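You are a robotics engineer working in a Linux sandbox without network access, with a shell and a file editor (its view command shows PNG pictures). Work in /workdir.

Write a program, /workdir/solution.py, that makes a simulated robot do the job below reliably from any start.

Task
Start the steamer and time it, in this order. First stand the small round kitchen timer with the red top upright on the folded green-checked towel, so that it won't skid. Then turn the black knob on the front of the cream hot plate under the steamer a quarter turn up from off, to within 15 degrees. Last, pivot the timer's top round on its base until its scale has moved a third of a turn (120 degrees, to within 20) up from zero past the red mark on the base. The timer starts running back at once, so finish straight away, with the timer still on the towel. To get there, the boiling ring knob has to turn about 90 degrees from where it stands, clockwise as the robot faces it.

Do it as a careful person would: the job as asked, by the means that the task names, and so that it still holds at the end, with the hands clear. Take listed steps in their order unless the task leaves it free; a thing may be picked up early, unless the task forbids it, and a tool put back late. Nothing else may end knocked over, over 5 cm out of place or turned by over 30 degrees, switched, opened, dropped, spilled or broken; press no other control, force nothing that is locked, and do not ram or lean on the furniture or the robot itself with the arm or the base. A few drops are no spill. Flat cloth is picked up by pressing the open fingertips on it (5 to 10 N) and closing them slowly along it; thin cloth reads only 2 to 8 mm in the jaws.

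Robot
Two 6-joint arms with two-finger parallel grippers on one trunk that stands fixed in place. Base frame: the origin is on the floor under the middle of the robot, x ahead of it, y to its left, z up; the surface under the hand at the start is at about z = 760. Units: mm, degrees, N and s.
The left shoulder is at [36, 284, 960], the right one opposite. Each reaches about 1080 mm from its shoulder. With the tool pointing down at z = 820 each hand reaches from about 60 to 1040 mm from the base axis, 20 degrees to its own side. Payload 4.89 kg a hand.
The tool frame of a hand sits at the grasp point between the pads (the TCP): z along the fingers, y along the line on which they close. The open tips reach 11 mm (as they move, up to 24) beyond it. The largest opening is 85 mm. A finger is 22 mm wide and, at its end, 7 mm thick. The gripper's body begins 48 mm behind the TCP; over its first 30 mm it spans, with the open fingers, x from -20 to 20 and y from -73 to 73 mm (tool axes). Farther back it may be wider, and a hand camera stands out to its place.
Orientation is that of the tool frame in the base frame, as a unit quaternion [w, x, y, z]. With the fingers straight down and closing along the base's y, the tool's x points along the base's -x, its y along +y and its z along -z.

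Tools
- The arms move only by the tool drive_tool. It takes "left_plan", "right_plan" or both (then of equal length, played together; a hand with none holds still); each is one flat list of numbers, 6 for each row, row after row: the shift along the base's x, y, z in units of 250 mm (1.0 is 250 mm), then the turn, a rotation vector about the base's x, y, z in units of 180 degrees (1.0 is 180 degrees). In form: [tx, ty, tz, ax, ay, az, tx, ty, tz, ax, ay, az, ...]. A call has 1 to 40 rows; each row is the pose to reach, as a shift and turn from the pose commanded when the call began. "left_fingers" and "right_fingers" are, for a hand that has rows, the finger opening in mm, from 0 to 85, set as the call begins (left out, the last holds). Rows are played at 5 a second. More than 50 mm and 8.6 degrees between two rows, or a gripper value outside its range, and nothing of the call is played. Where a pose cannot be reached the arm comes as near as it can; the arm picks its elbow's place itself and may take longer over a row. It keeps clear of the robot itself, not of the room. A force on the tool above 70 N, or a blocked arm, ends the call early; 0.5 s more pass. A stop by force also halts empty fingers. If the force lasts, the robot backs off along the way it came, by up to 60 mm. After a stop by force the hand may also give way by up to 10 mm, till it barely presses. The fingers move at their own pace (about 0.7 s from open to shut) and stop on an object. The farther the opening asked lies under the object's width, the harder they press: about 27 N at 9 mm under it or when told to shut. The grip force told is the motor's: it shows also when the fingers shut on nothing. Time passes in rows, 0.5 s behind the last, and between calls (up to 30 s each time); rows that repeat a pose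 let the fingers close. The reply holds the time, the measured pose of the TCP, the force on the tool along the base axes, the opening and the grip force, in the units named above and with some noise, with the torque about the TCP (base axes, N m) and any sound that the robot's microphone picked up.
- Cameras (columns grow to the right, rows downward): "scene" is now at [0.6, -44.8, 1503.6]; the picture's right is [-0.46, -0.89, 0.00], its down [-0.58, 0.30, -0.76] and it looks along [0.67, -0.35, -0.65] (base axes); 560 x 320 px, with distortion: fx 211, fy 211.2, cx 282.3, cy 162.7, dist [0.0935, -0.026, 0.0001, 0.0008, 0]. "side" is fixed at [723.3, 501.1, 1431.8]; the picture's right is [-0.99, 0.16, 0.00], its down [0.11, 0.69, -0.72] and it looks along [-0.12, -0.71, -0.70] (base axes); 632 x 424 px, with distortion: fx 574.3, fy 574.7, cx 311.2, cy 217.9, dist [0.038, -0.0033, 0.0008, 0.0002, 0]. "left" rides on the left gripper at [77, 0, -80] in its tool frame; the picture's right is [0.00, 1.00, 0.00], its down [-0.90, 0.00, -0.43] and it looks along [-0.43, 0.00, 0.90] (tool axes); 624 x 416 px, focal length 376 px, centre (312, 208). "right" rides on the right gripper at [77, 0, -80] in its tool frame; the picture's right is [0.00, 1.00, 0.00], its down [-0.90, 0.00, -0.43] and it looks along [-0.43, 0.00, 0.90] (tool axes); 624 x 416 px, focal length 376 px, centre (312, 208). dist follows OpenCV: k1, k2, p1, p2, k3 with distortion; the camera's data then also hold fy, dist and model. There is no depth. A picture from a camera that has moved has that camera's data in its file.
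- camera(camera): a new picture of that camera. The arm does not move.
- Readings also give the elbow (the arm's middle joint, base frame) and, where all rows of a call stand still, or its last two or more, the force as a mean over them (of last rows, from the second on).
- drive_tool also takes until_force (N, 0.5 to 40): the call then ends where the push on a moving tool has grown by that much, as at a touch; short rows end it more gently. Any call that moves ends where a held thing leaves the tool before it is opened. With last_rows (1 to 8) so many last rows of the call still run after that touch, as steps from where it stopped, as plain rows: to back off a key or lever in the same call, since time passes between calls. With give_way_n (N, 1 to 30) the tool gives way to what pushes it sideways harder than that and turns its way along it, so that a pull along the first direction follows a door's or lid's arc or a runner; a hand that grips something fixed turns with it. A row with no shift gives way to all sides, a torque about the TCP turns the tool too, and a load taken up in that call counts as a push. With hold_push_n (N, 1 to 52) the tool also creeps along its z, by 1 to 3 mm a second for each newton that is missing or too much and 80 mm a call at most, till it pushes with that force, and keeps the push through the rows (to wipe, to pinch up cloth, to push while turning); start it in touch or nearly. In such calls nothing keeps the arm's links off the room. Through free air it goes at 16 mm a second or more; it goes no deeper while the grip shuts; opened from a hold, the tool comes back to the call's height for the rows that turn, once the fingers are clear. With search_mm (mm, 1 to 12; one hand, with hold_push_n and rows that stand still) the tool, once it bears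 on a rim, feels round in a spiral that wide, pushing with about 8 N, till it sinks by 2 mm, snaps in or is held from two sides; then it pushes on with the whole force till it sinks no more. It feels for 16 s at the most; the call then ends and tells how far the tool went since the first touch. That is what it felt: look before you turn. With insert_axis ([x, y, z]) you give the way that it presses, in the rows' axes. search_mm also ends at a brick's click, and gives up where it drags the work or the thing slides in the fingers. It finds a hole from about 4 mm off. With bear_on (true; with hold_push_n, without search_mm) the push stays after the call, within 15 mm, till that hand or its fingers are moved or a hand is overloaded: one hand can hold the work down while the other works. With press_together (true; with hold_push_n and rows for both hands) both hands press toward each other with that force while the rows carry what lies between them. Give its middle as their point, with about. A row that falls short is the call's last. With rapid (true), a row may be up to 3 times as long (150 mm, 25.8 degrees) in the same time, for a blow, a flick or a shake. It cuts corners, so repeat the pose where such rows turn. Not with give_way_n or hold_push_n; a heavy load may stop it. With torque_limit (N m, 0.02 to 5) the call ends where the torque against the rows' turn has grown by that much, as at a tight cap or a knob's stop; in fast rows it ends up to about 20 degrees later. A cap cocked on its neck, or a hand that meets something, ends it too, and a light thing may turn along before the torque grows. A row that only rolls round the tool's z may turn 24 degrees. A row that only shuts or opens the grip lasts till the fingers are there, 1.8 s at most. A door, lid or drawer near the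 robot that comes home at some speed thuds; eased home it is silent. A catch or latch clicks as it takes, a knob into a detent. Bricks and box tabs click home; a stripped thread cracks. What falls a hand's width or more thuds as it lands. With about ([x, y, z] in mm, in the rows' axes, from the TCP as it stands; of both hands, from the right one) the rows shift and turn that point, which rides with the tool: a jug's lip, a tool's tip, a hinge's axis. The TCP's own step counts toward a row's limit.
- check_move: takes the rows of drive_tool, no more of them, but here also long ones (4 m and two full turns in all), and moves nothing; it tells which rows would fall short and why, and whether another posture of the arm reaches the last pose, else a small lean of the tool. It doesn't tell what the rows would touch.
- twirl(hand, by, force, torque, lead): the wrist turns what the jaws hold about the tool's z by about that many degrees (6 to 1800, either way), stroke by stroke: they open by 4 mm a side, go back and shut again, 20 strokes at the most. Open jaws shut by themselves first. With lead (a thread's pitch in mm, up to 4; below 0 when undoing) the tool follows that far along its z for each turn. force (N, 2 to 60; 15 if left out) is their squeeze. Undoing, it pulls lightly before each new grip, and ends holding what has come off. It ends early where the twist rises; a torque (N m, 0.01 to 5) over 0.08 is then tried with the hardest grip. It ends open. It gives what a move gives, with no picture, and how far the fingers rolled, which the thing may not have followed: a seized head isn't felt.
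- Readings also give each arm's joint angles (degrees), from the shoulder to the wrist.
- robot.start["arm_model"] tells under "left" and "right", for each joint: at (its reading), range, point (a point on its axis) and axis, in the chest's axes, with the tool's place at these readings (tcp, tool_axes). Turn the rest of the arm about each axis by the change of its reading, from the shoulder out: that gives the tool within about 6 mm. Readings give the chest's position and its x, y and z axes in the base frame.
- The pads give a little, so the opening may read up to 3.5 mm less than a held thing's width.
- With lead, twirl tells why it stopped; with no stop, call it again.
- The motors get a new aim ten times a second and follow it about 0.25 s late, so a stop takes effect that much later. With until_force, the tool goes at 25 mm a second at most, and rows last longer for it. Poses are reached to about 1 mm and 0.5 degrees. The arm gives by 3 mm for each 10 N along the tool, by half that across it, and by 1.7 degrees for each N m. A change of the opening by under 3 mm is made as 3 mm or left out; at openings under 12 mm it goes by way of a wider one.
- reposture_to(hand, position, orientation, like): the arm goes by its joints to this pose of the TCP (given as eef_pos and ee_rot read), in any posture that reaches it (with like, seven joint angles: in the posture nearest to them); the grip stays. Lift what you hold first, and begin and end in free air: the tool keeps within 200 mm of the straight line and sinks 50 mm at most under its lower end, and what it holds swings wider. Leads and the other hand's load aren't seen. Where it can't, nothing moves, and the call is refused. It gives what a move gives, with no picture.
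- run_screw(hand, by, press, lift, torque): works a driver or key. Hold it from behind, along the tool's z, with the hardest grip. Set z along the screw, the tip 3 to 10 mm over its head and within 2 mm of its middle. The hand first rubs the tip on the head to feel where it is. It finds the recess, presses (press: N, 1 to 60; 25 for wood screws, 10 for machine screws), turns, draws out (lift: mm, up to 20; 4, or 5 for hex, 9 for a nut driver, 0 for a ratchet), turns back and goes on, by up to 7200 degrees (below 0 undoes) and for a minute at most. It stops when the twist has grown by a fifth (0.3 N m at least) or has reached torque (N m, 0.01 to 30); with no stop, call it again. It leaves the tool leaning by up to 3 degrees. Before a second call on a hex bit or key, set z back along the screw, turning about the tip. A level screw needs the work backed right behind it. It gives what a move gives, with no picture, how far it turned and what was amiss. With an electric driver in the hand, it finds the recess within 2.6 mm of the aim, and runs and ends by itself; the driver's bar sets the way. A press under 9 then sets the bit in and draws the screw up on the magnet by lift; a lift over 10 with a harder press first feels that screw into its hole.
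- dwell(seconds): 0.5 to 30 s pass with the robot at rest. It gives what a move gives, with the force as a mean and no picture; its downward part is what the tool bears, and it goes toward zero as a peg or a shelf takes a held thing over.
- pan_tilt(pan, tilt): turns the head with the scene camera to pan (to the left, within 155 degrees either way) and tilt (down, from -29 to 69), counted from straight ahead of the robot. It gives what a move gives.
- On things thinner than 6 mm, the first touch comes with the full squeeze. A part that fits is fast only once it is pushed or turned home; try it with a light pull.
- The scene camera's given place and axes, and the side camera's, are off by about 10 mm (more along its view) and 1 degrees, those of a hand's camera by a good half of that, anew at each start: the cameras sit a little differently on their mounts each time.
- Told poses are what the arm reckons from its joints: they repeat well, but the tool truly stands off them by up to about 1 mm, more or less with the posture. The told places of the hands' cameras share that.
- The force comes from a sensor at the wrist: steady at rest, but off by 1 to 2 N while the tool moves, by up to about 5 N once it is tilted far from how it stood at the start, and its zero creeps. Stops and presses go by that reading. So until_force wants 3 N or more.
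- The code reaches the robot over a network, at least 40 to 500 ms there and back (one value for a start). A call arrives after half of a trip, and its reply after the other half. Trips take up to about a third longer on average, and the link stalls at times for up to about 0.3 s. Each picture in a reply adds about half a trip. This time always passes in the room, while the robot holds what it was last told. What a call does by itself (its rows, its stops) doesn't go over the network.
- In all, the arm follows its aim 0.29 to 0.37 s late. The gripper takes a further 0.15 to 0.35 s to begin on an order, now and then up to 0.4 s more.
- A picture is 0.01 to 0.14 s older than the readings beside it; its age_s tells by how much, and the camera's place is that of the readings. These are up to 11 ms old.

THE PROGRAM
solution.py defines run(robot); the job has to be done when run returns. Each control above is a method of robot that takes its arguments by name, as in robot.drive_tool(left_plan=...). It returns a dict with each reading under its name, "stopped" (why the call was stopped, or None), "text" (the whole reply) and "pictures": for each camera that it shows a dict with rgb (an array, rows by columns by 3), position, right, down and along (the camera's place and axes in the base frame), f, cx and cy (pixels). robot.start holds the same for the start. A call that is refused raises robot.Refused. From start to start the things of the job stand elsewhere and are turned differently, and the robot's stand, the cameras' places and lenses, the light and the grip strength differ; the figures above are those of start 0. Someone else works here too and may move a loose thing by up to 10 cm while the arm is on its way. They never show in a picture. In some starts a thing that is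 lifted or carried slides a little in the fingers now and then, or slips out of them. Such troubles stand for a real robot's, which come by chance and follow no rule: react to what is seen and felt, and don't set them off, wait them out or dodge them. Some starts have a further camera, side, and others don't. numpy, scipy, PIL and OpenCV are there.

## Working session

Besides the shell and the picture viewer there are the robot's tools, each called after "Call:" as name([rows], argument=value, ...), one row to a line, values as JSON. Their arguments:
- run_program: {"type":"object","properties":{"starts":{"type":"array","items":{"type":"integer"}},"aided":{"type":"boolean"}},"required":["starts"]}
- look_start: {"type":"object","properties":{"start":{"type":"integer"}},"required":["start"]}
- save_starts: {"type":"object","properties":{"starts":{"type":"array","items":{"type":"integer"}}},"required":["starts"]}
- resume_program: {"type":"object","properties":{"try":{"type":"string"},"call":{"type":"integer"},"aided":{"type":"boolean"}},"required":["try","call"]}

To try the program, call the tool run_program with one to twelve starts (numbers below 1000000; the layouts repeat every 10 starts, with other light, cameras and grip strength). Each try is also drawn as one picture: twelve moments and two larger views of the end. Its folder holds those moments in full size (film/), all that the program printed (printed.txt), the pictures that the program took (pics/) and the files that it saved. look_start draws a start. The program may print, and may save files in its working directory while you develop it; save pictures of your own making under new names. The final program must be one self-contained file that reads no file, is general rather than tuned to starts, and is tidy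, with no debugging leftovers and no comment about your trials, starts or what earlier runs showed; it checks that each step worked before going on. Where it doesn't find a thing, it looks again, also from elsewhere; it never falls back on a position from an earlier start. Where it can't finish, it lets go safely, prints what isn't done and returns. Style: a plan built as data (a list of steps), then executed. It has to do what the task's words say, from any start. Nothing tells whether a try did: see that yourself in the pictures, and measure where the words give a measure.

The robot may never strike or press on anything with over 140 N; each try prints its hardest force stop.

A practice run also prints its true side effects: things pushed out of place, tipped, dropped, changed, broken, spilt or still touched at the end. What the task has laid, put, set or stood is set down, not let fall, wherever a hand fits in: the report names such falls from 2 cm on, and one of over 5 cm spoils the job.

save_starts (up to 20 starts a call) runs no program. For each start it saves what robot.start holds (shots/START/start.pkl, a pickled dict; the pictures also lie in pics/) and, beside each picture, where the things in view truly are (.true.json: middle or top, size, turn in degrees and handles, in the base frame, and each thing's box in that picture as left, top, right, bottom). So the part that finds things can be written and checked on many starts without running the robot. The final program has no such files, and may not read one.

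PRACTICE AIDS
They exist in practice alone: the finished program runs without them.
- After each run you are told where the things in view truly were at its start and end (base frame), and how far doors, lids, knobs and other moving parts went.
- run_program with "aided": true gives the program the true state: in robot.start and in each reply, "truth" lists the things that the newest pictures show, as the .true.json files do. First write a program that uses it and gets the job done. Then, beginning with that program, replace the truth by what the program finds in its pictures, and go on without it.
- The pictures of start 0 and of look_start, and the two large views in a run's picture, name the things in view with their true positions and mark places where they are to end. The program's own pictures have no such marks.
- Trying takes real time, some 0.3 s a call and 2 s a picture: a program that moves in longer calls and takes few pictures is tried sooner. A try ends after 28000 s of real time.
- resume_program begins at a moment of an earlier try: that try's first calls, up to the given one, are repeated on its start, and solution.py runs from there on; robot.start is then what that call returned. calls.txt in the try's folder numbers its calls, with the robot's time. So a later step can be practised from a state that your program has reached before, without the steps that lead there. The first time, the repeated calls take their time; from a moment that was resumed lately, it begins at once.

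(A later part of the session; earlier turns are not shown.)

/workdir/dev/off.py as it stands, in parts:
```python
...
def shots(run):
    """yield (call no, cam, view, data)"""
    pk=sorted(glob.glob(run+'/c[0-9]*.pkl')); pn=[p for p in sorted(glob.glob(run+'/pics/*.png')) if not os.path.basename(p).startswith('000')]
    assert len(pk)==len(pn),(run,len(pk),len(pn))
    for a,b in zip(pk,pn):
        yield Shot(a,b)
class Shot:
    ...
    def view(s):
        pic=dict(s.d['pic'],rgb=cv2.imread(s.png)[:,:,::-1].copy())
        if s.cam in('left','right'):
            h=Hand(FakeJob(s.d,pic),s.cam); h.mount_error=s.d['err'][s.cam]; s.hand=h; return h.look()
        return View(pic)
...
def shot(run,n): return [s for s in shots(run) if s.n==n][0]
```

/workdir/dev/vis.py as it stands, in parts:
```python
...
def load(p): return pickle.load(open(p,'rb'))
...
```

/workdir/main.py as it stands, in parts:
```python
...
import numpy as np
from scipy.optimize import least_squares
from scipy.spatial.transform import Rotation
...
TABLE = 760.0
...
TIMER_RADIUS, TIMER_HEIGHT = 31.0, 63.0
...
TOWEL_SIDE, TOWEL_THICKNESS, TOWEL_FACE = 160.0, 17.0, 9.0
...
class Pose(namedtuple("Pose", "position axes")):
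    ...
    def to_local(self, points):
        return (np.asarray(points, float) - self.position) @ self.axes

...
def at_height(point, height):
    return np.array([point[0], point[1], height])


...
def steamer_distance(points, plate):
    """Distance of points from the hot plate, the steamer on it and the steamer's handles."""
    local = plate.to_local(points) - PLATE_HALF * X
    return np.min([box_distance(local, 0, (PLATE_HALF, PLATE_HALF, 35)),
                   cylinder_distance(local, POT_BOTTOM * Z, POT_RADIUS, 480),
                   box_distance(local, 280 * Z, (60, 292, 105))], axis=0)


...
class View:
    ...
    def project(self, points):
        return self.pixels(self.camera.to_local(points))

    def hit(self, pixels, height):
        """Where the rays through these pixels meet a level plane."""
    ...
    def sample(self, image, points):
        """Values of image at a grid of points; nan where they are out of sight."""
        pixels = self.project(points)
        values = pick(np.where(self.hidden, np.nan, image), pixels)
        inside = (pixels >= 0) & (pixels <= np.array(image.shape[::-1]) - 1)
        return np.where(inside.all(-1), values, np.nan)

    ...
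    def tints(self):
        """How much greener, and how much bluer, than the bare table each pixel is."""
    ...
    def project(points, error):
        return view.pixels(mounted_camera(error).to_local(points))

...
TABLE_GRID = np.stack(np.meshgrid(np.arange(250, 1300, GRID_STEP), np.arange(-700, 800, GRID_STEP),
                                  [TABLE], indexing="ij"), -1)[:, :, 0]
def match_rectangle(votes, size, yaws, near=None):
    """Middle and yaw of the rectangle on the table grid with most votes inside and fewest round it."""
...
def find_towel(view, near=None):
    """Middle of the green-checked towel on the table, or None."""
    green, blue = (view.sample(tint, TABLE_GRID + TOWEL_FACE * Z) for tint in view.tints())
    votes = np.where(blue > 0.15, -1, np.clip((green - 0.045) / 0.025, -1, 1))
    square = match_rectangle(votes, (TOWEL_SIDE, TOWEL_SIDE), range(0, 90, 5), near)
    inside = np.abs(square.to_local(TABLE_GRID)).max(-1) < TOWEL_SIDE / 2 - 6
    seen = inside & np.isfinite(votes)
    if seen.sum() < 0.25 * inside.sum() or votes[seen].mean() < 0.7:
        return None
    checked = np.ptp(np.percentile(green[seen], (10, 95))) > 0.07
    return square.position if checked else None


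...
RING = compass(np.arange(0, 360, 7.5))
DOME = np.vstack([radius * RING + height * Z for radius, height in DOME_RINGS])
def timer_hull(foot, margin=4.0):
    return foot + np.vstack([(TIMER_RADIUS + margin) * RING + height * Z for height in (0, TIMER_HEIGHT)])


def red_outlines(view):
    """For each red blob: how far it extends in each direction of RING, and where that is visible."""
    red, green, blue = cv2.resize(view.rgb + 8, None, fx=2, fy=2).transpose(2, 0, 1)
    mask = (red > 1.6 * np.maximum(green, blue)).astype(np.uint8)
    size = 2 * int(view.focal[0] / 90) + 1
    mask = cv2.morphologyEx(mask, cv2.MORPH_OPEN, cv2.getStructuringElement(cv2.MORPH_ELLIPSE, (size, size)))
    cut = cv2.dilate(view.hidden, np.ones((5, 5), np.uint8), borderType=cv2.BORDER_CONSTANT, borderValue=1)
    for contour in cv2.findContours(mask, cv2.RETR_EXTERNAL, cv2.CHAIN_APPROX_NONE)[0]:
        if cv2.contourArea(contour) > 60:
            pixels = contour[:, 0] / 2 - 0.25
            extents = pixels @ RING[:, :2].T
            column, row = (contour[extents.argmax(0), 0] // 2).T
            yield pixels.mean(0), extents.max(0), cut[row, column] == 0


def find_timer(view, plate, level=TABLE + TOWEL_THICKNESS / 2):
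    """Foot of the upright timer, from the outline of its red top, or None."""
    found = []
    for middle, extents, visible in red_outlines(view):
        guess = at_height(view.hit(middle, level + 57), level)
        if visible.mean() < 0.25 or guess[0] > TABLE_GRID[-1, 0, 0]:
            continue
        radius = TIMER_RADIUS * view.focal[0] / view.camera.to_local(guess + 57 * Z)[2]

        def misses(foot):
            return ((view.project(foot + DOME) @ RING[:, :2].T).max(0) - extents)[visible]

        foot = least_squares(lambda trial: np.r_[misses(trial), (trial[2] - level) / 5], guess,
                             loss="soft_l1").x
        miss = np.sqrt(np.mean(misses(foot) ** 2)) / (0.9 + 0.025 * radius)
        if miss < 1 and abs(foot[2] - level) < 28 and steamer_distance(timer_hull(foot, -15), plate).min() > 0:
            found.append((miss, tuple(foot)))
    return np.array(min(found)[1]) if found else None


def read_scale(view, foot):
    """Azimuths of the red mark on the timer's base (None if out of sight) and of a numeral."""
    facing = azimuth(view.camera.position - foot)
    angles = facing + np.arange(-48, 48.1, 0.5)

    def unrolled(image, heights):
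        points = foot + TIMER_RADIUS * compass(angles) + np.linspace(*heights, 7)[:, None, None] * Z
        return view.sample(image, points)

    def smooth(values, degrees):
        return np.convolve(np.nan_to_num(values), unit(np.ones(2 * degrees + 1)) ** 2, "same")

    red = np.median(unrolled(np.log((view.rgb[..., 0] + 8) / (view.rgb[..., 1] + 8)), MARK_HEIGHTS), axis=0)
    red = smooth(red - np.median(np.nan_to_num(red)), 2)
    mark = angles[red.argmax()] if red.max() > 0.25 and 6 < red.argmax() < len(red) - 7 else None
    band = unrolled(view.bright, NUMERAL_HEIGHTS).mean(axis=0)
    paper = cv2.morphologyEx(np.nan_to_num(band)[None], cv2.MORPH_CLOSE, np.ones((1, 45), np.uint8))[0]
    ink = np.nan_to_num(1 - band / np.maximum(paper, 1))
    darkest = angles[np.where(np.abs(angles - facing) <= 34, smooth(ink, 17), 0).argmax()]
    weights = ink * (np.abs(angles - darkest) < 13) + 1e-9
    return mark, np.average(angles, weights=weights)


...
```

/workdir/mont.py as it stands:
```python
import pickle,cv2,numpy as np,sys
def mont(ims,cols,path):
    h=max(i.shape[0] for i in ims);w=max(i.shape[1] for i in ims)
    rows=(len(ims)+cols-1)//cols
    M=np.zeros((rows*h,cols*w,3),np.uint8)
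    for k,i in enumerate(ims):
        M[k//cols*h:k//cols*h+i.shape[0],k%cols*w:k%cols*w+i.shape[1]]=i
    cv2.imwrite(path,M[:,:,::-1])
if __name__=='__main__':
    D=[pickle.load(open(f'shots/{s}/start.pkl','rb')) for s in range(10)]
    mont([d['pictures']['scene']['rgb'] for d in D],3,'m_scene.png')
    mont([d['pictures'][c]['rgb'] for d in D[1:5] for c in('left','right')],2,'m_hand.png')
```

```bash
cd /workdir && python3 - <<'EOF'
import re
s=open('main.py').read()
old=s[s.index('def red_outlines(view):'):s.index('def read_scale(view, foot):')]
new='''def red_outlines(view):
    """For each red blob: its middle, how far it extends in each direction of RING, and which of
    these extents are its own rather than made by shadow, a finger or the picture's edge."""
    red, green, blue = cv2.resize(view.rgb + 8, None, fx=2, fy=2).transpose(2, 0, 1)
    mask = (red > 1.6 * np.maximum(green, blue)).astype(np.uint8)
    size = 2 * int(view.focal[0] / 90) + 1
    mask = cv2.morphologyEx(mask, cv2.MORPH_OPEN, cv2.getStructuringElement(cv2.MORPH_ELLIPSE, (size, size)))
    cut = cv2.dilate(view.hidden, np.ones((5, 5), np.uint8), borderType=cv2.BORDER_CONSTANT, borderValue=1)
    for contour in cv2.findContours(mask, cv2.RETR_EXTERNAL, cv2.CHAIN_APPROX_NONE)[0]:
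        if cv2.contourArea(contour) > 60:
            pixels = contour[:, 0] / 2 - 0.25
            extents = pixels @ RING[:, :2].T
            column, row = (contour[:, 0] // 2).T
            light = view.bright[row, column]
            clear = (cut[row, column] == 0) & (light > 0.4 * np.percentile(light, 90))
            yield pixels.mean(0), extents.max(0), clear[extents.argmax(0)]


def find_timer(view, plate, level=TABLE + TOWEL_THICKNESS / 2):
    """Foot of the upright timer, from the outline of its red top, or None."""
    found = []
    for middle, extents, clear in red_outlines(view):
        guess = at_height(view.hit(middle, level + 57), level)
        if clear.mean() < 0.14 or guess[0] > TABLE_GRID[-1, 0, 0]:
            continue
        grain = 0.8 + 0.012 * TIMER_RADIUS * view.focal[0] / view.camera.to_local(guess + 57 * Z)[2]

        def misses(values):
            """Values are the foot and the pixels by which blur has eaten into the outline."""
            model = (view.project(values[:3] + DOME) @ RING[:, :2].T).max(0)
            return (model - values[3] - extents)[clear] / grain

        values = least_squares(lambda trial: np.r_[misses(trial), (trial[2] - level) / 12, 2 * trial[3] - 1],
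                               np.r_[guess, 0.5]).x
        foot, miss = values[:3], np.sqrt(np.mean(misses(values) ** 2))
        if (miss < 1 and abs(foot[2] - level) < 28 and abs(values[3] - 0.5) < 1.5
                and steamer_distance(timer_hull(foot, -15), plate).min() > 0):
            found.append((miss / clear.mean(), tuple(foot)))
    return np.array(min(found)[1]) if found else None


'''
s=s.replace(old,new); open('main.py','w').write(s)
EOF
cat > t.py <<'EOF'
from dev.off import *
for run in ('runs/009_start0','runs/009_start5'):
  for s in shots(run):
    if s.plate is None or s.n>50: continue
    v=s.view(); f=s.foot(); r=find_timer(v,s.plate) if f[2]<765 else find_timer(v,s.plate,f[2]+3)
    print(run[-6:],s.n,s.cam,None if r is None else r-f)
for k in range(20):
    d=pickle.load(open(f'shots/{k}/start.pkl','rb')); T={t['name']:t for t in json.load(open(glob.glob(f'shots/{k}/pics/*scene*.true.json')[0]))} if 0 else None
    break
print(glob.glob('shots/0/*'),glob.glob('shots/0/pics/*'))
EOF
python3 t.py
```

```text
start0 11 scene [ 16.6 -14.9   5.8]
start0 13 scene [20.1 -0.4  4.8]
start0 15 left [-1.9 -2.6  5. ]
start0 18 scene [ 17.2 -15.    5.5]
start0 20 scene [20.2 -0.7  5.1]
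start0 22 scene [  8.8 -28.1   3.9]
start0 24 left [-1.5  1.   4.8]
start0 26 left [0.2 0.2 3.9]
start0 29 left [-0.6  0.4  2.3]
start0 31 left [-0.8  0.1 -0.5]
start0 34 left [-1.4  0.6  1.8]
start0 40 left None
start0 42 left [0.4 0.7 4.2]
start0 45 left [-0.1  0.8  2.3]
start0 47 left [-1.   0.8  0.8]
start0 50 left [-1.4  0.7  0.5]
start5 11 scene [ 25.8 -14.3   5.2]
start5 13 scene [25.6 -4.4  4.7]
start5 15 left [-16.5   0.1   8.6]
start5 18 scene [ 24.5 -13.6   5.2]
start5 20 left [-1.4  0.8 -1.6]
start5 23 left [-0.9  0.7 -0.9]
start5 25 left None
start5 29 left [-16.3   0.3   8. ]
start5 31 left [-1.3  0.8 -1.4]
start5 34 left [-1.1  0.9 -1.2]
start5 36 left None
start5 40 left None
start5 42 left [-1.5  0.7 -1.5]
start5 45 left [-0.9  0.6 -1.1]
start5 47 left None
['shots/0/start.pkl', 'shots/0/pics'] ['shots/0/pics/000_scene.png', 'shots/0/pics/000_left.json', 'shots/0/pics/000_left.png', 'shots/0/pics/000_side.true.json', 'shots/0/pics/000_scene.json', 'shots/0/pics/000_scene.true.json', 'shots/0/pics/000_right.true.json', 'shots/0/pics/000_right.png', 'shots/0/pics/000_left.true.json', 'shots/0/pics/000_side.json', 'shots/0/pics/000_right.json', 'shots/0/pics/000_side.png']
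```

```bash
cd /workdir && cat > t.py <<'EOF'
from dev.off import *
from mont import mont
ims=[]
for run,n in (('runs/009_start5',25),('runs/009_start5',40),('runs/009_start0',40),('runs/009_start5',23)):
    s=shot(run,n); v=s.view(); im=np.clip(v.rgb,0,255).astype(np.uint8).copy()
    im[v.hidden>0]=im[v.hidden>0]//2+np.array([0,60,0],np.uint8)
    for p in v.project(s.foot()+DOME): cv2.circle(im,(int(p[0]),int(p[1])),1,(0,255,255),-1)
    ims.append(im)
    for middle,extents,clear in red_outlines(v):
        print(n,middle,((v.project(s.foot() + DOME) @ RING[:, :2].T).max(0) - extents)[clear], np.nonzero(clear)[0])
mont(ims,2,'m.png')
EOF
python3 t.py
```

```text
25 [318.3 369.4] [-1.   0.6  4.6  7.4 10.2 13.3 16.6 21.9 26.4 52.6  1.9  0.7 -0.5 -1.3 -2.4 -2.9 -3.1 -4.  -4.2 -4.6 -4.8 -5.2 -4.7 -5.3 -5.3 -5.3 -5.2 -5.  -4.7 -4.6 -4.3 -3.6 -3.1 -2.1] [ 0  1  2  3  4  5  6  7  8 13 24 25 26 27 28 29 30 31 32 33 34 35 36 37 38 39 40 41 42 43 44 45 46 47]
25 [311.8 259.2] [125.  141.1 157.8 172.4 184.2 193.4 199.8 204.9 207.5 209.  210.1 209.8 209.3 208.8 208.1 206.1 203.7 200.5 194.8 187.8 178.4 166.1 151.6 134.7 118.9 102.3  84.4  65.7  46.1  26.5   7.1 -11.6 -28.6
 -43.5 -55.1 -62.9 -65.2 -62.3 -54.1 -41.6 -26.   -8.3  10.9  31.   51.1  71.2  90.2 108.5] [ 0  1  2  3  4  5  6  7  8  9 10 11 12 13 14 15 16 17 18 19 20 21 22 23 24 25 26 27 28 29 30 31 32 33 34 35 36 37 38 39 40 41 42 43 44 45 46 47]
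40 [477.8 404.9] [] []
40 [592.1  63.9] [-1.  -0.8 -1.  -0.5  0.5  0.9  0.8  0.8  0.6  0.3  0.2  0.1  0.1  0.1  0.1  0.3  0.3  0.4  0.5  0.7  0.7  0.8  1.1  1.   1.   1.   1.2  1.2  1.4  1.   1.   1.2  1.9  3.5  6.   8.8 11.8 15.2 18.8
 22.6] [ 8  9 10 11 12 13 14 15 16 17 18 19 20 21 22 23 24 25 26 27 28 29 30 31 32 33 34 35 36 37 38 39 40 41 42 43 44 45 46 47]
23 [459.2 413.3] [206.4 229.8 249.8 266.4 279.1 287.6 292.  292.  288.2 280.7 269.5 254.9 237.6 217.4 195.  170.8 144.9 117.6  89.   59.7  30.4] [24 25 26 27 28 29 30 31 32 33 34 35 36 37 38 39 40 41 42 43 44]
23 [316.8 223.2] [-0.6 -0.6 -0.4  0.2  0.9  1.2  1.5  1.8  2.1  2.4  2.7  2.9  3.8  3.7  4.2  4.1  3.9  3.6  3.6  3.4  3.1  2.6  2.2  2.6  2.4  1.5  0.7  0.3 -0.2 -0.6 -0.8 -1.3 -1.5 -1.9 -2.  -2.2 -2.4 -2.5 -2.6
 -2.6 -2.6 -2.5 -2.2 -2.3 -2.  -1.7 -1.5 -1.3] [ 0  1  2  3  4  5  6  7  8  9 10 11 12 13 14 15 16 17 18 19 20 21 22 23 24 25 26 27 28 29 30 31 32 33 34 35 36 37 38 39 40 41 42 43 44 45 46 47]
23 [495.4  39.6] [-117.6  -92.5  -65.3  -35.3   -3.6   28.7   61.3   93.7  125.5  156.2  185.6  212.6  237.3  259.2  278.2  293.6  305.3  312.7  315.8  314.3  308.1  297.2  282.1  263.9  241.9  216.1  187.2  155.9
  122.6   87.8   52.3   16.7  -18.   -51.2  -82.3 -110.9 -135.9 -158.  -175.7 -189.  -197.8 -202.1 -201.9 -197.5 -188.8 -176.1 -160.  -140.4] [ 0  1  2  3  4  5  6  7  8  9 10 11 12 13 14 15 16 17 18 19 20 21 22 23 24 25 26 27 28 29 30 31 32 33 34 35 36 37 38 39 40 41 42 43 44 45 46 47]
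```

View /workdir/m.png

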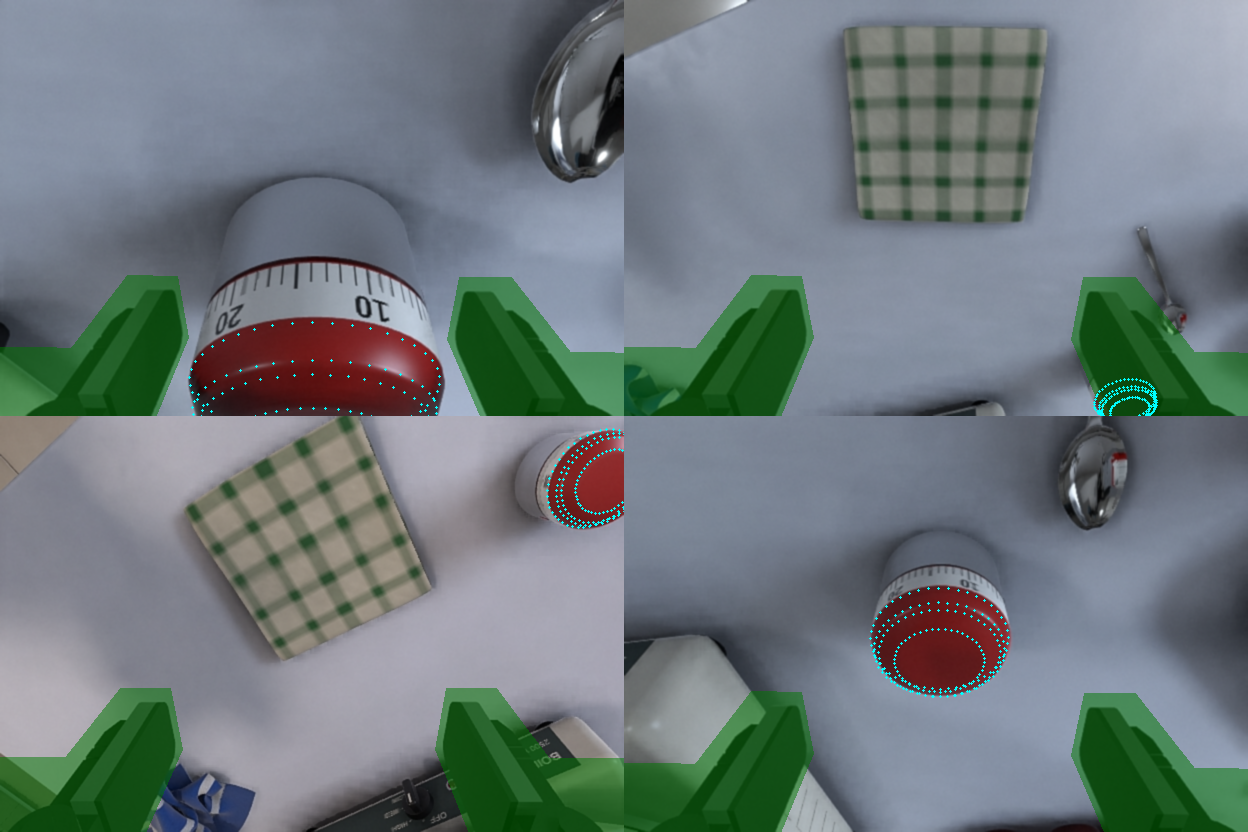

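```bash
cd /workdir && python3 - <<'EOF'
s=open('main.py').read()
s=s.replace('''            yield pixels.mean(0), extents.max(0), clear[extents.argmax(0)]''','''            clear = minimum_filter1d(clear, 4 * size + 1, mode="wrap")
            yield pixels.mean(0), extents.max(0), clear[extents.argmax(0)]''')
s=s.replace('from scipy.optimize','from scipy.ndimage import minimum_filter1d\nfrom scipy.optimize')
open('main.py','w').write(s)
EOF
cat > t.py <<'EOF'
from dev.off import *
for run in ('runs/009_start0','runs/009_start5'):
  for s in shots(run):
    if s.plate is None or s.n>50: continue
    v=s.view(); f=s.foot(); r=find_timer(v,s.plate) if f[2]<765 else find_timer(v,s.plate,f[2]+3)
    print(run[-6:],s.n,s.cam,None if r is None else r-f,[round(c.mean(),2) for _,_,c in red_outlines(v)])
    if s.cam=='scene':
        view=v
        green, blue = (view.sample(tint, TABLE_GRID + TOWEL_FACE * Z) for tint in view.tints())
        votes = np.where(blue > 0.15, -1, np.clip((green - 0.045) / 0.025, -1, 1))
        square = match_rectangle(votes, (TOWEL_SIDE, TOWEL_SIDE), range(0, 90, 5), None)
        inside = np.abs(square.to_local(TABLE_GRID)).max(-1) < TOWEL_SIDE / 2 - 6
        seen = inside & np.isfinite(votes)
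        print('    towel',square.position,s.truth['folded tea towel']['centre'],votes[seen].mean(),np.percentile(green[seen], (10, 50,95))*100)
EOF
python3 t.py
```

```text
start0 11 scene [ 16.6 -14.9   5.8] [np.float64(1.0), np.float64(1.0)]
    towel [ 626. -120.  760.] [607.0, -107.0, 768.0] 0.98414785 [ 7.1  9.2 13.8]
start0 13 scene [20.1 -0.4  4.8] [np.float64(1.0), np.float64(1.0)]
    towel [ 626. -108.  760.] [607.0, -107.0, 768.0] 0.9380244 [ 6.4  8.9 15.9]
start0 15 left [-1.6 -2.3  4.3] [np.float64(0.48)]
start0 18 scene [ 17.2 -15.    5.5] [np.float64(1.0), np.float64(1.0)]
    towel [ 626. -120.  760.] [607.0, -107.0, 768.0] 0.9879166 [ 7.2  9.2 13.9]
start0 20 scene [20.2 -0.7  5.1] [np.float64(1.0), np.float64(1.0)]
    towel [ 626. -104.  760.] [607.0, -107.0, 768.0] 0.9522303 [ 6.5  9.  15.4]
start0 22 scene [  8.8 -28.1   3.9] [np.float64(1.0), np.float64(1.0)]
    towel [ 618. -132.  760.] [607.0, -107.0, 768.0] 0.97680485 [ 7.   9.1 14.5]
start0 24 left [-1.5  1.   4.8] [np.float64(1.0)]
start0 26 left [0.2 0.2 3.9] [np.float64(1.0)]
start0 29 left [-0.6  0.4  2.3] [np.float64(1.0)]
start0 31 left [-0.2  0.2 -1.2] [np.float64(0.56)]
start0 34 left [-1.5  0.6  1.9] [np.float64(0.19)]
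start0 40 left None [np.float64(0.81)]
start0 42 left [0.4 0.7 4.2] [np.float64(1.0)]
start0 45 left [-0.1  0.8  2.3] [np.float64(1.0)]
start0 47 left [-1.3  1.   1.5] [np.float64(0.54)]
start0 50 left [-1.7  0.8  1. ] [np.float64(0.19)]
start5 11 scene [ 25.8 -14.3   5.2] [np.float64(1.0), np.float64(0.79)]
    towel [694.  48. 760.] [668.0, 60.0, 768.0] 0.9346263 [ 6.3  8.2 12.7]
start5 13 scene [25.6 -4.4  4.7] [np.float64(1.0), np.float64(1.0)]
    towel [694.  60. 760.] [668.0, 60.0, 768.0] 0.9220168 [ 6.1  8.3 13.6]
start5 15 left None [np.float64(0.0)]
start5 18 scene [ 24.5 -13.6   5.2] [np.float64(1.0), np.float64(0.77)]
    towel [694.  48. 760.] [668.0, 60.0, 768.0] 0.9273176 [ 6.2  8.2 12.8]
start5 20 left [-1.4  0.8 -1.6] [np.float64(1.0), np.float64(0.08), np.float64(0.75), np.float64(1.0)]
start5 23 left [-0.9  0.7 -0.9] [np.float64(0.0), np.float64(1.0), np.float64(1.0)]
start5 25 left None [np.float64(0.6), np.float64(1.0)]
start5 29 left None [np.float64(0.06)]
start5 31 left [-1.3  0.8 -1.4] [np.float64(0.38), np.float64(0.42), np.float64(1.0)]
start5 34 left [-1.1  0.9 -1.2] [np.float64(1.0), np.float64(1.0)]
start5 36 left None [np.float64(0.58), np.float64(0.0)]
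start5 40 left None [np.float64(0.0)]
start5 42 left [-1.5  0.7 -1.5] [np.float64(0.38), np.float64(0.42), np.float64(1.0)]
start5 45 left [-0.9  0.6 -1.1] [np.float64(0.0), np.float64(1.0), np.float64(1.0)]
start5 47 left None [np.float64(0.6)]
```

```bash
cd /workdir && cat > t.py <<'EOF'
from dev.off import *
from mont import mont
ims=[]
for run,n in (('runs/009_start5',25),('runs/009_start0',40),('runs/009_start0',34),('runs/009_start0',31)):
    s=shot(run,n); v=s.view(); im=np.clip(v.rgb*1.6,0,255).astype(np.uint8).copy()
    red, green, blue = (v.rgb + 8).transpose(2, 0, 1)
    mask = (red > 1.6 * np.maximum(green, blue)).astype(np.uint8)
    cv2.drawContours(im,cv2.findContours(mask, cv2.RETR_EXTERNAL, cv2.CHAIN_APPROX_NONE)[0],-1,(0,255,0),1)
    ims.append(im)
    for middle,extents,clear in red_outlines(v):
        print(n,middle,((v.project(s.foot() + DOME) @ RING[:, :2].T).max(0) - extents)[clear], np.nonzero(clear)[0])
mont(ims,2,'m.png')
EOF
python3 t.py
```

```text
25 [318.3 369.4] [-1.   0.6  4.6  7.4 10.2 13.3 16.6 21.9 -1.3 -2.4 -2.9 -3.1 -4.  -4.2 -4.6 -4.8 -5.2 -4.7 -5.3 -5.3 -5.3 -5.2 -5.  -4.7 -4.6 -4.3 -3.6 -3.1 -2.1] [ 0  1  2  3  4  5  6  7 27 28 29 30 31 32 33 34 35 36 37 38 39 40 41 42 43 44 45 46 47]
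25 [311.8 259.2] [125.  141.1 157.8 172.4 184.2 193.4 199.8 204.9 207.5 209.  210.1 209.8 209.3 208.8 208.1 206.1 203.7 200.5 194.8 187.8 178.4 166.1 151.6 134.7 118.9 102.3  84.4  65.7  46.1  26.5   7.1 -11.6 -28.6
 -43.5 -55.1 -62.9 -65.2 -62.3 -54.1 -41.6 -26.   -8.3  10.9  31.   51.1  71.2  90.2 108.5] [ 0  1  2  3  4  5  6  7  8  9 10 11 12 13 14 15 16 17 18 19 20 21 22 23 24 25 26 27 28 29 30 31 32 33 34 35 36 37 38 39 40 41 42 43 44 45 46 47]
40 [592.1  63.9] [-0.8 -1.  -0.5  0.5  0.9  0.8  0.8  0.6  0.3  0.2  0.1  0.1  0.1  0.1  0.3  0.3  0.4  0.5  0.7  0.7  0.8  1.1  1.   1.   1.   1.2  1.2  1.4  1.   1.   1.2  1.9  3.5  6.   8.8 11.8 15.2 18.8 22.6] [ 9 10 11 12 13 14 15 16 17 18 19 20 21 22 23 24 25 26 27 28 29 30 31 32 33 34 35 36 37 38 39 40 41 42 43 44 45 46 47]
34 [312.7 349.7] [-1.1 -1.1 -1.  -1.1 -0.9 -1.1 -1.1 -1.2 -1.4] [32 33 34 35 36 37 38 39 40]
31 [303.3 348. ] [-2.2 -1.2  1.1  2.3  4.4  7.6 11.8 -2.4 -2.  -2.1 -2.2 -2.4 -2.4 -2.3 -2.2 -2.2 -2.3 -2.1 -1.9 -1.9 -1.8 -1.5 -1.8 -1.9 -1.9 -2.  -2.4] [ 0  1  2  3  4  5  6 28 29 30 31 32 33 34 35 36 37 38 39 40 41 42 43 44 45 46 47]
```

View /workdir/m.png

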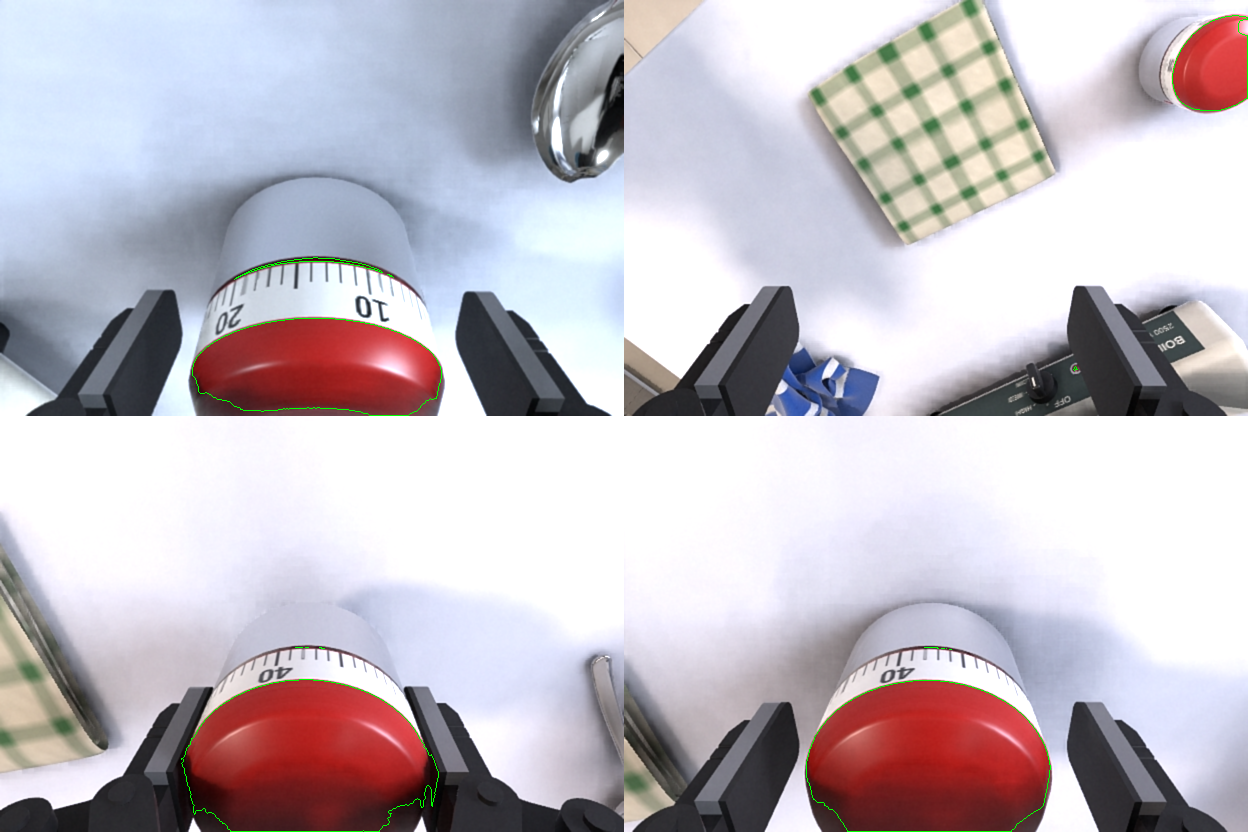

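```bash
cd /workdir && python3 - <<'EOF'
s=open('main.py').read()
old=s[s.index('def red_outlines(view):'):s.index('def read_scale(view, foot):')]
new='''def red_outlines(view):
    """For each red blob: its middle, how far it extends in each direction of RING, and which of
    these extents are its own rather than made by shadow, sheen, a finger or the picture's edge."""
    red, green, blue = cv2.resize(view.rgb + 8, None, fx=2, fy=2).transpose(2, 0, 1)
    mask = (red > 1.6 * np.maximum(green, blue)).astype(np.uint8)
    size = 2 * int(view.focal[0] / 90) + 1
    mask = cv2.morphologyEx(mask, cv2.MORPH_OPEN, cv2.getStructuringElement(cv2.MORPH_ELLIPSE, (size, size)))
    cut = cv2.dilate(view.hidden, np.ones((5, 5), np.uint8), borderType=cv2.BORDER_CONSTANT, borderValue=1)
    slope = np.hypot(*np.gradient(view.rgb[..., 0] - view.rgb[..., 1]))
    for contour in cv2.findContours(mask, cv2.RETR_EXTERNAL, cv2.CHAIN_APPROX_NONE)[0]:
        if cv2.contourArea(contour) > 60:
            pixels = contour[:, 0] / 2 - 0.25
            extents = pixels @ RING[:, :2].T
            column, row = (contour[:, 0] // 2).T
            sharp = slope[row, column] > 0.25 * np.percentile(slope[row, column], 90)
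            clear = minimum_filter1d(sharp & (cut[row, column] == 0), size, mode="wrap")
            yield pixels.mean(0), extents.max(0), clear[extents.argmax(0)]


def find_timer(view, plate, level=TABLE + TOWEL_THICKNESS / 2):
    """Foot of the upright timer, from the outline of its red top, or None."""
    found = []
    for middle, extents, clear in red_outlines(view):
        guess = at_height(view.hit(middle, level + 57), level)
        if clear.mean() < 0.14 or guess[0] > TABLE_GRID[-1, 0, 0]:
            continue
        grain = 0.8 + 0.006 * TIMER_RADIUS * view.focal[0] / view.camera.to_local(guess + 57 * Z)[2]

        def misses(values):
            """Values are the foot and the pixels by which blur has eaten into the outline."""
            model = (view.project(values[:3] + DOME) @ RING[:, :2].T).max(0)
            return (model - values[3] - extents)[clear] / grain

        def robust(values, softness):
            each = misses(values)
            return np.r_[each / (1 + (each / softness) ** 2) ** 0.35, (values[2] - level) / 12, 3 * values[3] - 1]

        values = np.r_[guess, 0.3]
        for softness in (20, 1):
            values = least_squares(robust, values, args=(softness,)).x
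        foot, share = values[:3], np.mean(np.abs(misses(values)) < 1)
        if (share > 0.75 and abs(foot[2] - level) < 28 and abs(values[3]) < 1.8
                and steamer_distance(timer_hull(foot, -15), plate).min() > 0):
            found.append((share * clear.mean(), tuple(foot)))
    return np.array(max(found)[1]) if found else None


'''
s=s.replace(old,new)
s=s.replace('''    checked = np.ptp(np.percentile(green[seen], (10, 95))) > 0.07''','''    checked = np.ptp(np.percentile(green[seen], (10, 95))) > 0.045''')
open('main.py','w').write(s)
EOF
cat > t.py <<'EOF'
from dev.off import *
import time
for run in ('runs/009_start0','runs/009_start5'):
  for s in shots(run):
    if s.plate is None or s.n>50: continue
    v=s.view(); f=s.foot(); t=time.time(); r=find_timer(v,s.plate) if f[2]<765 else find_timer(v,s.plate,f[2]+3)
    print(run[-6:],s.n,s.cam,None if r is None else r-f,[round(float(c.mean()),2) for _,_,c in red_outlines(v)],round(time.time()-t,2))
EOF
python3 t.py
```

```text
start0 11 scene [ 19.8 -14.6   2.6] [1.0, 0.94] 0.06
start0 13 scene [23.3 -0.3  1.6] [1.0, 0.9] 0.05
start0 15 left [-1.5 -2.1  4.1] [0.5] 0.05
start0 18 scene [ 20.5 -14.7   2.1] [1.0, 0.88] 0.05
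start0 20 scene [23.4 -0.5  1.8] [1.0, 0.98] 0.07
start0 22 scene [ 12.7 -27.6   0. ] [1.0, 0.94] 0.05
start0 24 left [-0.6  0.7  3.4] [1.0] 0.04
start0 26 left [0.5 0.1 2.8] [1.0] 0.04
start0 29 left [-0.4  0.3  1.9] [1.0] 0.04
start0 31 left [-1.5  0.4  1.4] [0.5] 0.04
start0 34 left [-1.3  0.5  1.6] [0.21] 0.04
start0 40 left [ 0.5  0.  -0.1] [0.65] 0.04
start0 42 left [0.7 0.6 3. ] [1.0] 0.04
start0 45 left [0.1 0.7 1.9] [1.0] 0.04
start0 47 left [-1.2  0.9  1.4] [0.54] 0.04
start0 50 left [-1.3  0.7  0.4] [0.21] 0.04
start5 11 scene [ 29.7 -13.6   2.5] [1.0, 0.77] 0.04
start5 13 scene [29.3 -4.   2.2] [1.0, 0.73] 0.03
start5 15 left [-16.8   0.3   8.7] [0.17] 0.04
start5 18 scene [ 28.4 -13.1   2.6] [1.0, 0.73] 0.03
start5 20 left [-0.7  0.8 -2.5] [0.92, 0.33, 0.58, 1.0] 0.08
start5 23 left [-0.6  0.6 -1.1] [0.25, 0.88, 1.0] 0.09
start5 25 left [-1.2  0.4 -0.6] [0.58, 0.69] 0.2
start5 29 left [-16.9   0.4   8.2] [0.21] 0.04
start5 31 left [-0.5  0.7 -2.7] [0.19, 0.23, 1.0] 0.06
start5 34 left [-0.9  0.8 -1.4] [0.9, 1.0] 0.08
start5 36 left [-0.9  0.4 -0.5] [0.56, 0.6] 0.07
start5 40 left None [0.0] 0.03
start5 42 left [-0.6  0.6 -2.9] [0.4, 0.4, 1.0] 0.05
start5 45 left [-0.7  0.6 -1.2] [0.1, 0.85, 1.0] 0.08
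start5 47 left [-0.9  0.4 -0.6] [0.56] 0.04
```

```bash
cd /workdir && cat main.py dev/trace.py > solution.py && python3 -c "import solution"
```

```text
(no output)
```

Call:
run_program(starts=[0,5], aided=true)

```text
start 0: the program ran to its end; ended at 145 s after 70 calls; force stops 0; side effects: none; picture: runs/010_start0/film.png
truly, at the start (base frame, mm): kitchen timer middle [665.0, 81.0, 777.0], turned 26.0 degrees; folded tea towel middle [607.0, -107.0, 768.0], turned -96.0 degrees; boiling ring knob middle [870.0, -160.0, 805.0], turned to 0.0 degrees (shut 0.0, open 165.0); dial middle [665.0, 81.0, 808.0], turned to 0.0 degrees (shut 0.0, open 355.0); dish cloth middle [794.0, -429.0, 774.0], its own corners [[708.0, -464.0, 761.0], [808.0, -326.0, 762.0], [894.0, -397.0, 761.0], [718.0, -528.0, 762.0]], 33% lying open; cheese bowl middle [785.0, 348.0, 794.0], turned -50.0 degrees; teaspoon middle [785.0, 215.0, 767.0], turned 7.0 degrees; lower steamer tray middle [1060.0, -160.0, 1090.0], turned -90.0 degrees
truly, at the end (base frame, mm): kitchen timer middle [608.0, -108.0, 794.0], turned 10.0 degrees; folded tea towel middle [607.0, -107.0, 768.0], turned -96.0 degrees; boiling ring knob middle [870.0, -160.0, 805.0], turned to 90.3 degrees (shut 0.0, open 165.0); dial middle [608.0, -108.0, 824.0], turned to 0.0 degrees (shut 0.0, open 355.0); lower steamer tray middle [1060.0, -160.0, 1090.0], turned -90.0 degrees; steamer pot middle [1060.0, -160.0, 961.0], turned -90.0 degrees; dish cloth middle [794.0, -429.0, 774.0], its own corners [[708.0, -464.0, 761.0], [808.0, -326.0, 762.0], [894.0, -397.0, 761.0], [718.0, -528.0, 762.0]], 33% lying open; steamer lid middle [1060.0, -160.0, 1224.0], turned -90.0 degrees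; boiling ring middle [1060.0, -160.0, 809.0], turned -90.0 degrees; cheese bowl middle [785.0, 348.0, 794.0], turned -50.0 degrees
truly, parts that move: boiling ring knob turns from 0 (shut) to 165 (open) degrees: 0 at the start, 0 to 90.3 on the way, 90.3 at the end; dial turns from 0 (shut) to 355 (open) degrees: 0 at the start, 0 to 0 on the way, 0 at the end
Trying to turn the knob a quarter turn up from off: the fingers met something before the knob.
Trying to turn the knob a quarter turn up from off: the right hand was held up on its way.
Trying to turn the knob a quarter turn up from off: the check failed.
Not done: turn the knob a quarter turn up from off; wind the timer a third of a turn.

start 5: the program ran to its end; ended at 143 s after 72 calls; force stops 0; side effects: none; picture: runs/010_start5/film.png
truly, at the start (base frame, mm): kitchen timer middle [979.0, 148.0, 777.0], turned 180.0 degrees; folded tea towel middle [668.0, 60.0, 768.0], turned 69.0 degrees; boiling ring knob middle [970.0, -160.0, 805.0], turned to 0.0 degrees (shut 0.0, open 165.0); dial middle [979.0, 148.0, 808.0], turned to 0.0 degrees (shut 0.0, open 355.0); cheese bowl middle [885.0, 348.0, 794.0], turned -50.0 degrees; teaspoon middle [885.0, 215.0, 767.0], turned 7.0 degrees
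truly, at the end (base frame, mm): kitchen timer middle [666.0, 58.0, 794.0], turned 167.0 degrees; folded tea towel middle [668.0, 60.0, 768.0], turned 69.0 degrees; boiling ring knob middle [970.0, -160.0, 805.0], turned to 90.3 degrees (shut 0.0, open 165.0); dial middle [666.0, 58.0, 824.0], turned to 119.6 degrees (shut 0.0, open 355.0); teaspoon middle [885.0, 215.0, 767.0], turned 7.0 degrees; cheese bowl middle [885.0, 348.0, 794.0], turned -50.0 degrees; dish cloth middle [894.0, -430.0, 774.0], its own corners [[808.0, -464.0, 761.0], [908.0, -326.0, 762.0], [994.0, -397.0, 761.0], [818.0, -528.0, 762.0]], 33% lying open
truly, parts that move: boiling ring knob turns from 0 (shut) to 165 (open) degrees: 0 at the start, 0 to 90.3 on the way, 90.3 at the end; dial turns from 0 (shut) to 355 (open) degrees: 0 at the start, 0 to 123 on the way, 119.6 at the end
The timer stands on the towel and runs, and the hot plate is on.
```

```bash
cd /workdir && tail -n +4 runs/010_start0/trace.txt | cut -c1-220; echo; tail -n +4 runs/010_start5/trace.txt | cut -c1-220
```

```text
[11 22s] find_towel scene [ 626. -120.  760.] err [ 19. -13.   0.]
[11 22s] best_grip ('left', 0, -34)
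[13 27s] find_towel left [ 606. -108.  760.] err [-1. -1.  0.]
[16 34s] find_timer scene [684.9  66.4 762.4] err [ 19.9 -14.6   2.4] tilt 0
[16 34s] best_grip ('left', 0, -19)
[18 38s] find_timer left [665.8  80.8 761.9] err [ 0.8 -0.2  1.9] tilt 0
[18 38s] best_grip ('left', 0, -18)
[21 43s] find_timer left [664.8  81.  761.8] err [-0.2  0.   1.8] tilt 0
[23 48s] find_timer left [663.6  81.3 761.2] err [-1.4  0.3  1.2] tilt 0
[24 51s] fingers ('left', (0,), 61.2, 26.6, [-0.4, 0.4, 2.8], [664.8, 81.3, 800.4])
[26 53s] find_timer left [663.6  81.2 793. ] err [-1.4  0.2  1. ] tilt 0
[28 57s] find_timer left [634.8 -13.1 794.1] err [-1.2 -0.1  1.1] tilt 0
[30 60s] find_timer left [ 606.1 -107.9  795. ] err [-0.9  0.1  1. ] tilt 0
[30 60s] find_towel left [ 606. -112.  760.] err [-1. -5.  0.]
[31 64s] STOP stopped in row 1 (left hand): the force on the tool changed by as much as was asked; the commanded pose now li
[32 65s] fingers ('left', (85.0,), 85.3, 0.0, [-0.4, -0.3, 0.5], [607.5, -108.1, 816.9])
[33 67s] best_grip ('left', 0, -34)
[35 70s] find_timer left [ 607.5 -108.   780.4] err [-0.5 -0.   3.4] tilt 0
[35 70s] find_towel left [ 606. -108.  760.] err [-1. -1.  0.]
[38 78s] find_plate right ('[ 889.5 -166.2  795.4] err [10.5 -6.2 -9.6]', -0.3)
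[39 82s] fingers ('right', (30,), 30.3, 0.0, [-1.5, -3.9, 3.2], [728.1, -156.1, 911.5])
[41 84s] read_knob right (np.float64(4.5), 0.0)
[43 90s] STOP stopped in row 6 (right hand): the force on the tool changed by as much as was asked; the commanded pose now l
[46 95s] fingers ('right', (85.0,), 84.7, 0.2, [-1.7, -4.0, 2.7], [761.4, -166.0, 919.0])
[48 97s] find_plate right ('[ 886.4 -164.2  798. ] err [ 7.4 -4.2 -7. ]', -0.3)
[49 100s] fingers ('right', (30,), 30.3, 0.1, [-1.6, -3.6, 2.8], [739.4, -165.1, 900.8])
[51 102s] read_knob right (np.float64(-7.5), 0.0)
[53 108s] STOP stopped in row 6 (right hand): the force on the tool changed by as much as was asked; the commanded pose now l
[55 112s] fingers ('right', (8.0,), 12.2, 15.5, [-2.3, 4.9, 2.7], [842.9, -160.0, 806.1])
[57 118s] fingers ('right', (30,), 29.6, 0.0, [-3.0, -3.6, 2.6], [843.6, -156.2, 812.6])
[61 126s] fingers ('right', (85.0,), 85.3, 0.1, [-1.7, -3.3, 2.7], [718.0, -164.7, 936.6])
[63 130s] find_plate right ('[ 888.8 -165.9  796. ] err [ 9.8 -5.9 -9. ]', -0.3)
[64 133s] fingers ('right', (30,), 29.6, 0.1, [-1.4, -3.7, 3.1], [736.3, -163.3, 903.8])
[66 135s] read_knob right (None, 90.3)
[68 141s] fingers ('right', (85.0,), 84.7, 0.0, [-1.6, -3.5, 2.4], [809.2, -165.7, 910.6])

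[11 20s] find_towel scene [694.  48. 760.] err [ 26. -12.   0.]
[11 20s] best_grip ('left', 0, -20)
[13 26s] find_towel left [666.  60. 760.] err [-2.  0.  0.]
[16 33s] find_timer scene [1009.6  134.4  762.5] err [ 30.6 -13.6   2.5] tilt 0
[16 33s] best_grip ('left', 30, -9)
[18 38s] find_timer left [978.9 148.8 757.1] err [-0.1  0.8 -2.9] tilt 0
[18 38s] best_grip ('left', 15, -8)
[21 42s] find_timer left [978.3 148.6 758.5] err [-0.7  0.6 -1.5] tilt 0
[23 48s] find_timer left [978.4 148.3 759.2] err [-0.6  0.3 -0.8] tilt 0
[24 51s] fingers ('left', (0,), 61.2, 29.1, [0.4, 0.2, 0.2], [977.9, 148.7, 796.6])
[26 52s] find_timer left [977.6 148.5 796.9] err [-2.4  0.5 -0.1] tilt 0
[28 56s] find_timer left [813.8 102.  794.7] err [-1.2  1.  -0.3] tilt 0
[30 60s] find_timer left [666.9  58.9 782.3] err [-0.1 -0.1 -1.7] tilt 0
[30 60s] find_towel left [666.  60. 760.] err [-2.  0.  0.]
[31 63s] STOP stopped in row 1 (left hand): the force on the tool changed by as much as was asked; the commanded pose now li
[32 64s] fingers ('left', (85.0,), 85.3, 0.1, [0.3, -0.3, -0.1], [665.4, 59.4, 825.7])
[33 67s] best_grip ('left', 0, -20)
[35 69s] find_timer left [664.9  60.  777. ] err [-1.1  1.   0. ] tilt 0
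[35 69s] find_towel left [666.  60. 760.] err [-2.  0.  0.]
[38 77s] find_plate right ('[ 978.7 -161.2  804.5] err [-0.3 -1.2 -0.5]', -0.2)
[39 80s] fingers ('right', (30,), 30.0, 0.0, [0.4, 0.5, 2.6], [829.5, -161.7, 908.0])
[41 82s] read_knob right (np.float64(0.0), 0.0)
[44 88s] fingers ('right', (8.0,), 9.7, 18.5, [0.7, 3.7, 2.4], [940.2, -160.2, 810.9])
[46 94s] fingers ('right', (30,), 29.5, 0.0, [-0.4, 1.3, 2.4], [941.9, -160.0, 810.6])
[47 96s] twist_knob ((0, 18), np.float64(0.0))
[49 100s] read_knob right (np.float64(91.5), 90.3)
[51 104s] fingers ('right', (85.0,), 84.8, 0.0, [0.3, 0.5, 2.0], [898.3, -161.4, 914.9])
[53 110s] best_grip ('left', 0, -20)
[55 113s] find_timer left [665.1  60.  777.1] err [-0.9  1.   0.1] tilt 0
[55 113s] find_towel left [666.  60. 760.] err [-2.  0.  0.]
[55 113s] best_grip ('left', 0, -20)
[58 117s] find_timer left [665.3  59.7 776.7] err [-0.7  0.7 -0.3] tilt 0
[60 121s] find_timer left [665.7  59.3 775.9] err [-0.3  0.3 -1.1] tilt 0
[60 121s] find_timer left [665.7  59.3 775.9] err [-0.3  0.3 -1.1] tilt 0
[60 121s] read_scale left ([None, 140.2], 'true mark', 79.0, 'dial', 0.0)
[62 124s] find_timer left [665.9  59.8 776. ] err [-0.1  0.8 -1. ] tilt 0
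[62 124s] read_scale left ([None, 140.4], 'true mark', 79.0, 'dial', 0.0)
[64 126s] find_timer left [666.3  60.  776.2] err [ 0.3  1.  -0.8] tilt 0
[64 126s] read_scale left ([79.1, 78.1], 'true mark', 79.0, 'dial', 0.0)
[64 126s] read_dial [  1.   79.1 125.9]
[66 132s] fingers ('left', (0,), 62.0, 28.2, [-0.1, 0.6, 0.0], [664.9, 59.2, 835.5])
[69 138s] twist_dial (array([125. ,  79.1, 137.6]), [1.4, 0.8, 8.0], [666.4, 59.7, 835.5])
[69 138s] find_timer left [666.4  59.7 776.2] err [ 0.4  0.7 -0.8] tilt 0
[69 138s] read_scale left ([77.0, 74.3], 'true mark', 77.0, 'dial', 123.0)
[69 138s] read_dial [122.7  77.  137.6]
[70 140s] fingers ('left', (85.0,), 84.8, 0.1, [0.2, 0.6, 0.4], [666.4, 59.7, 835.6])
[72 142s] find_timer left [666.5  60.7 776.5] err [ 0.5  2.7 -0.5] tilt 0
[72 142s] find_towel left [670.  64. 760.] err [2. 4. 0.]
```

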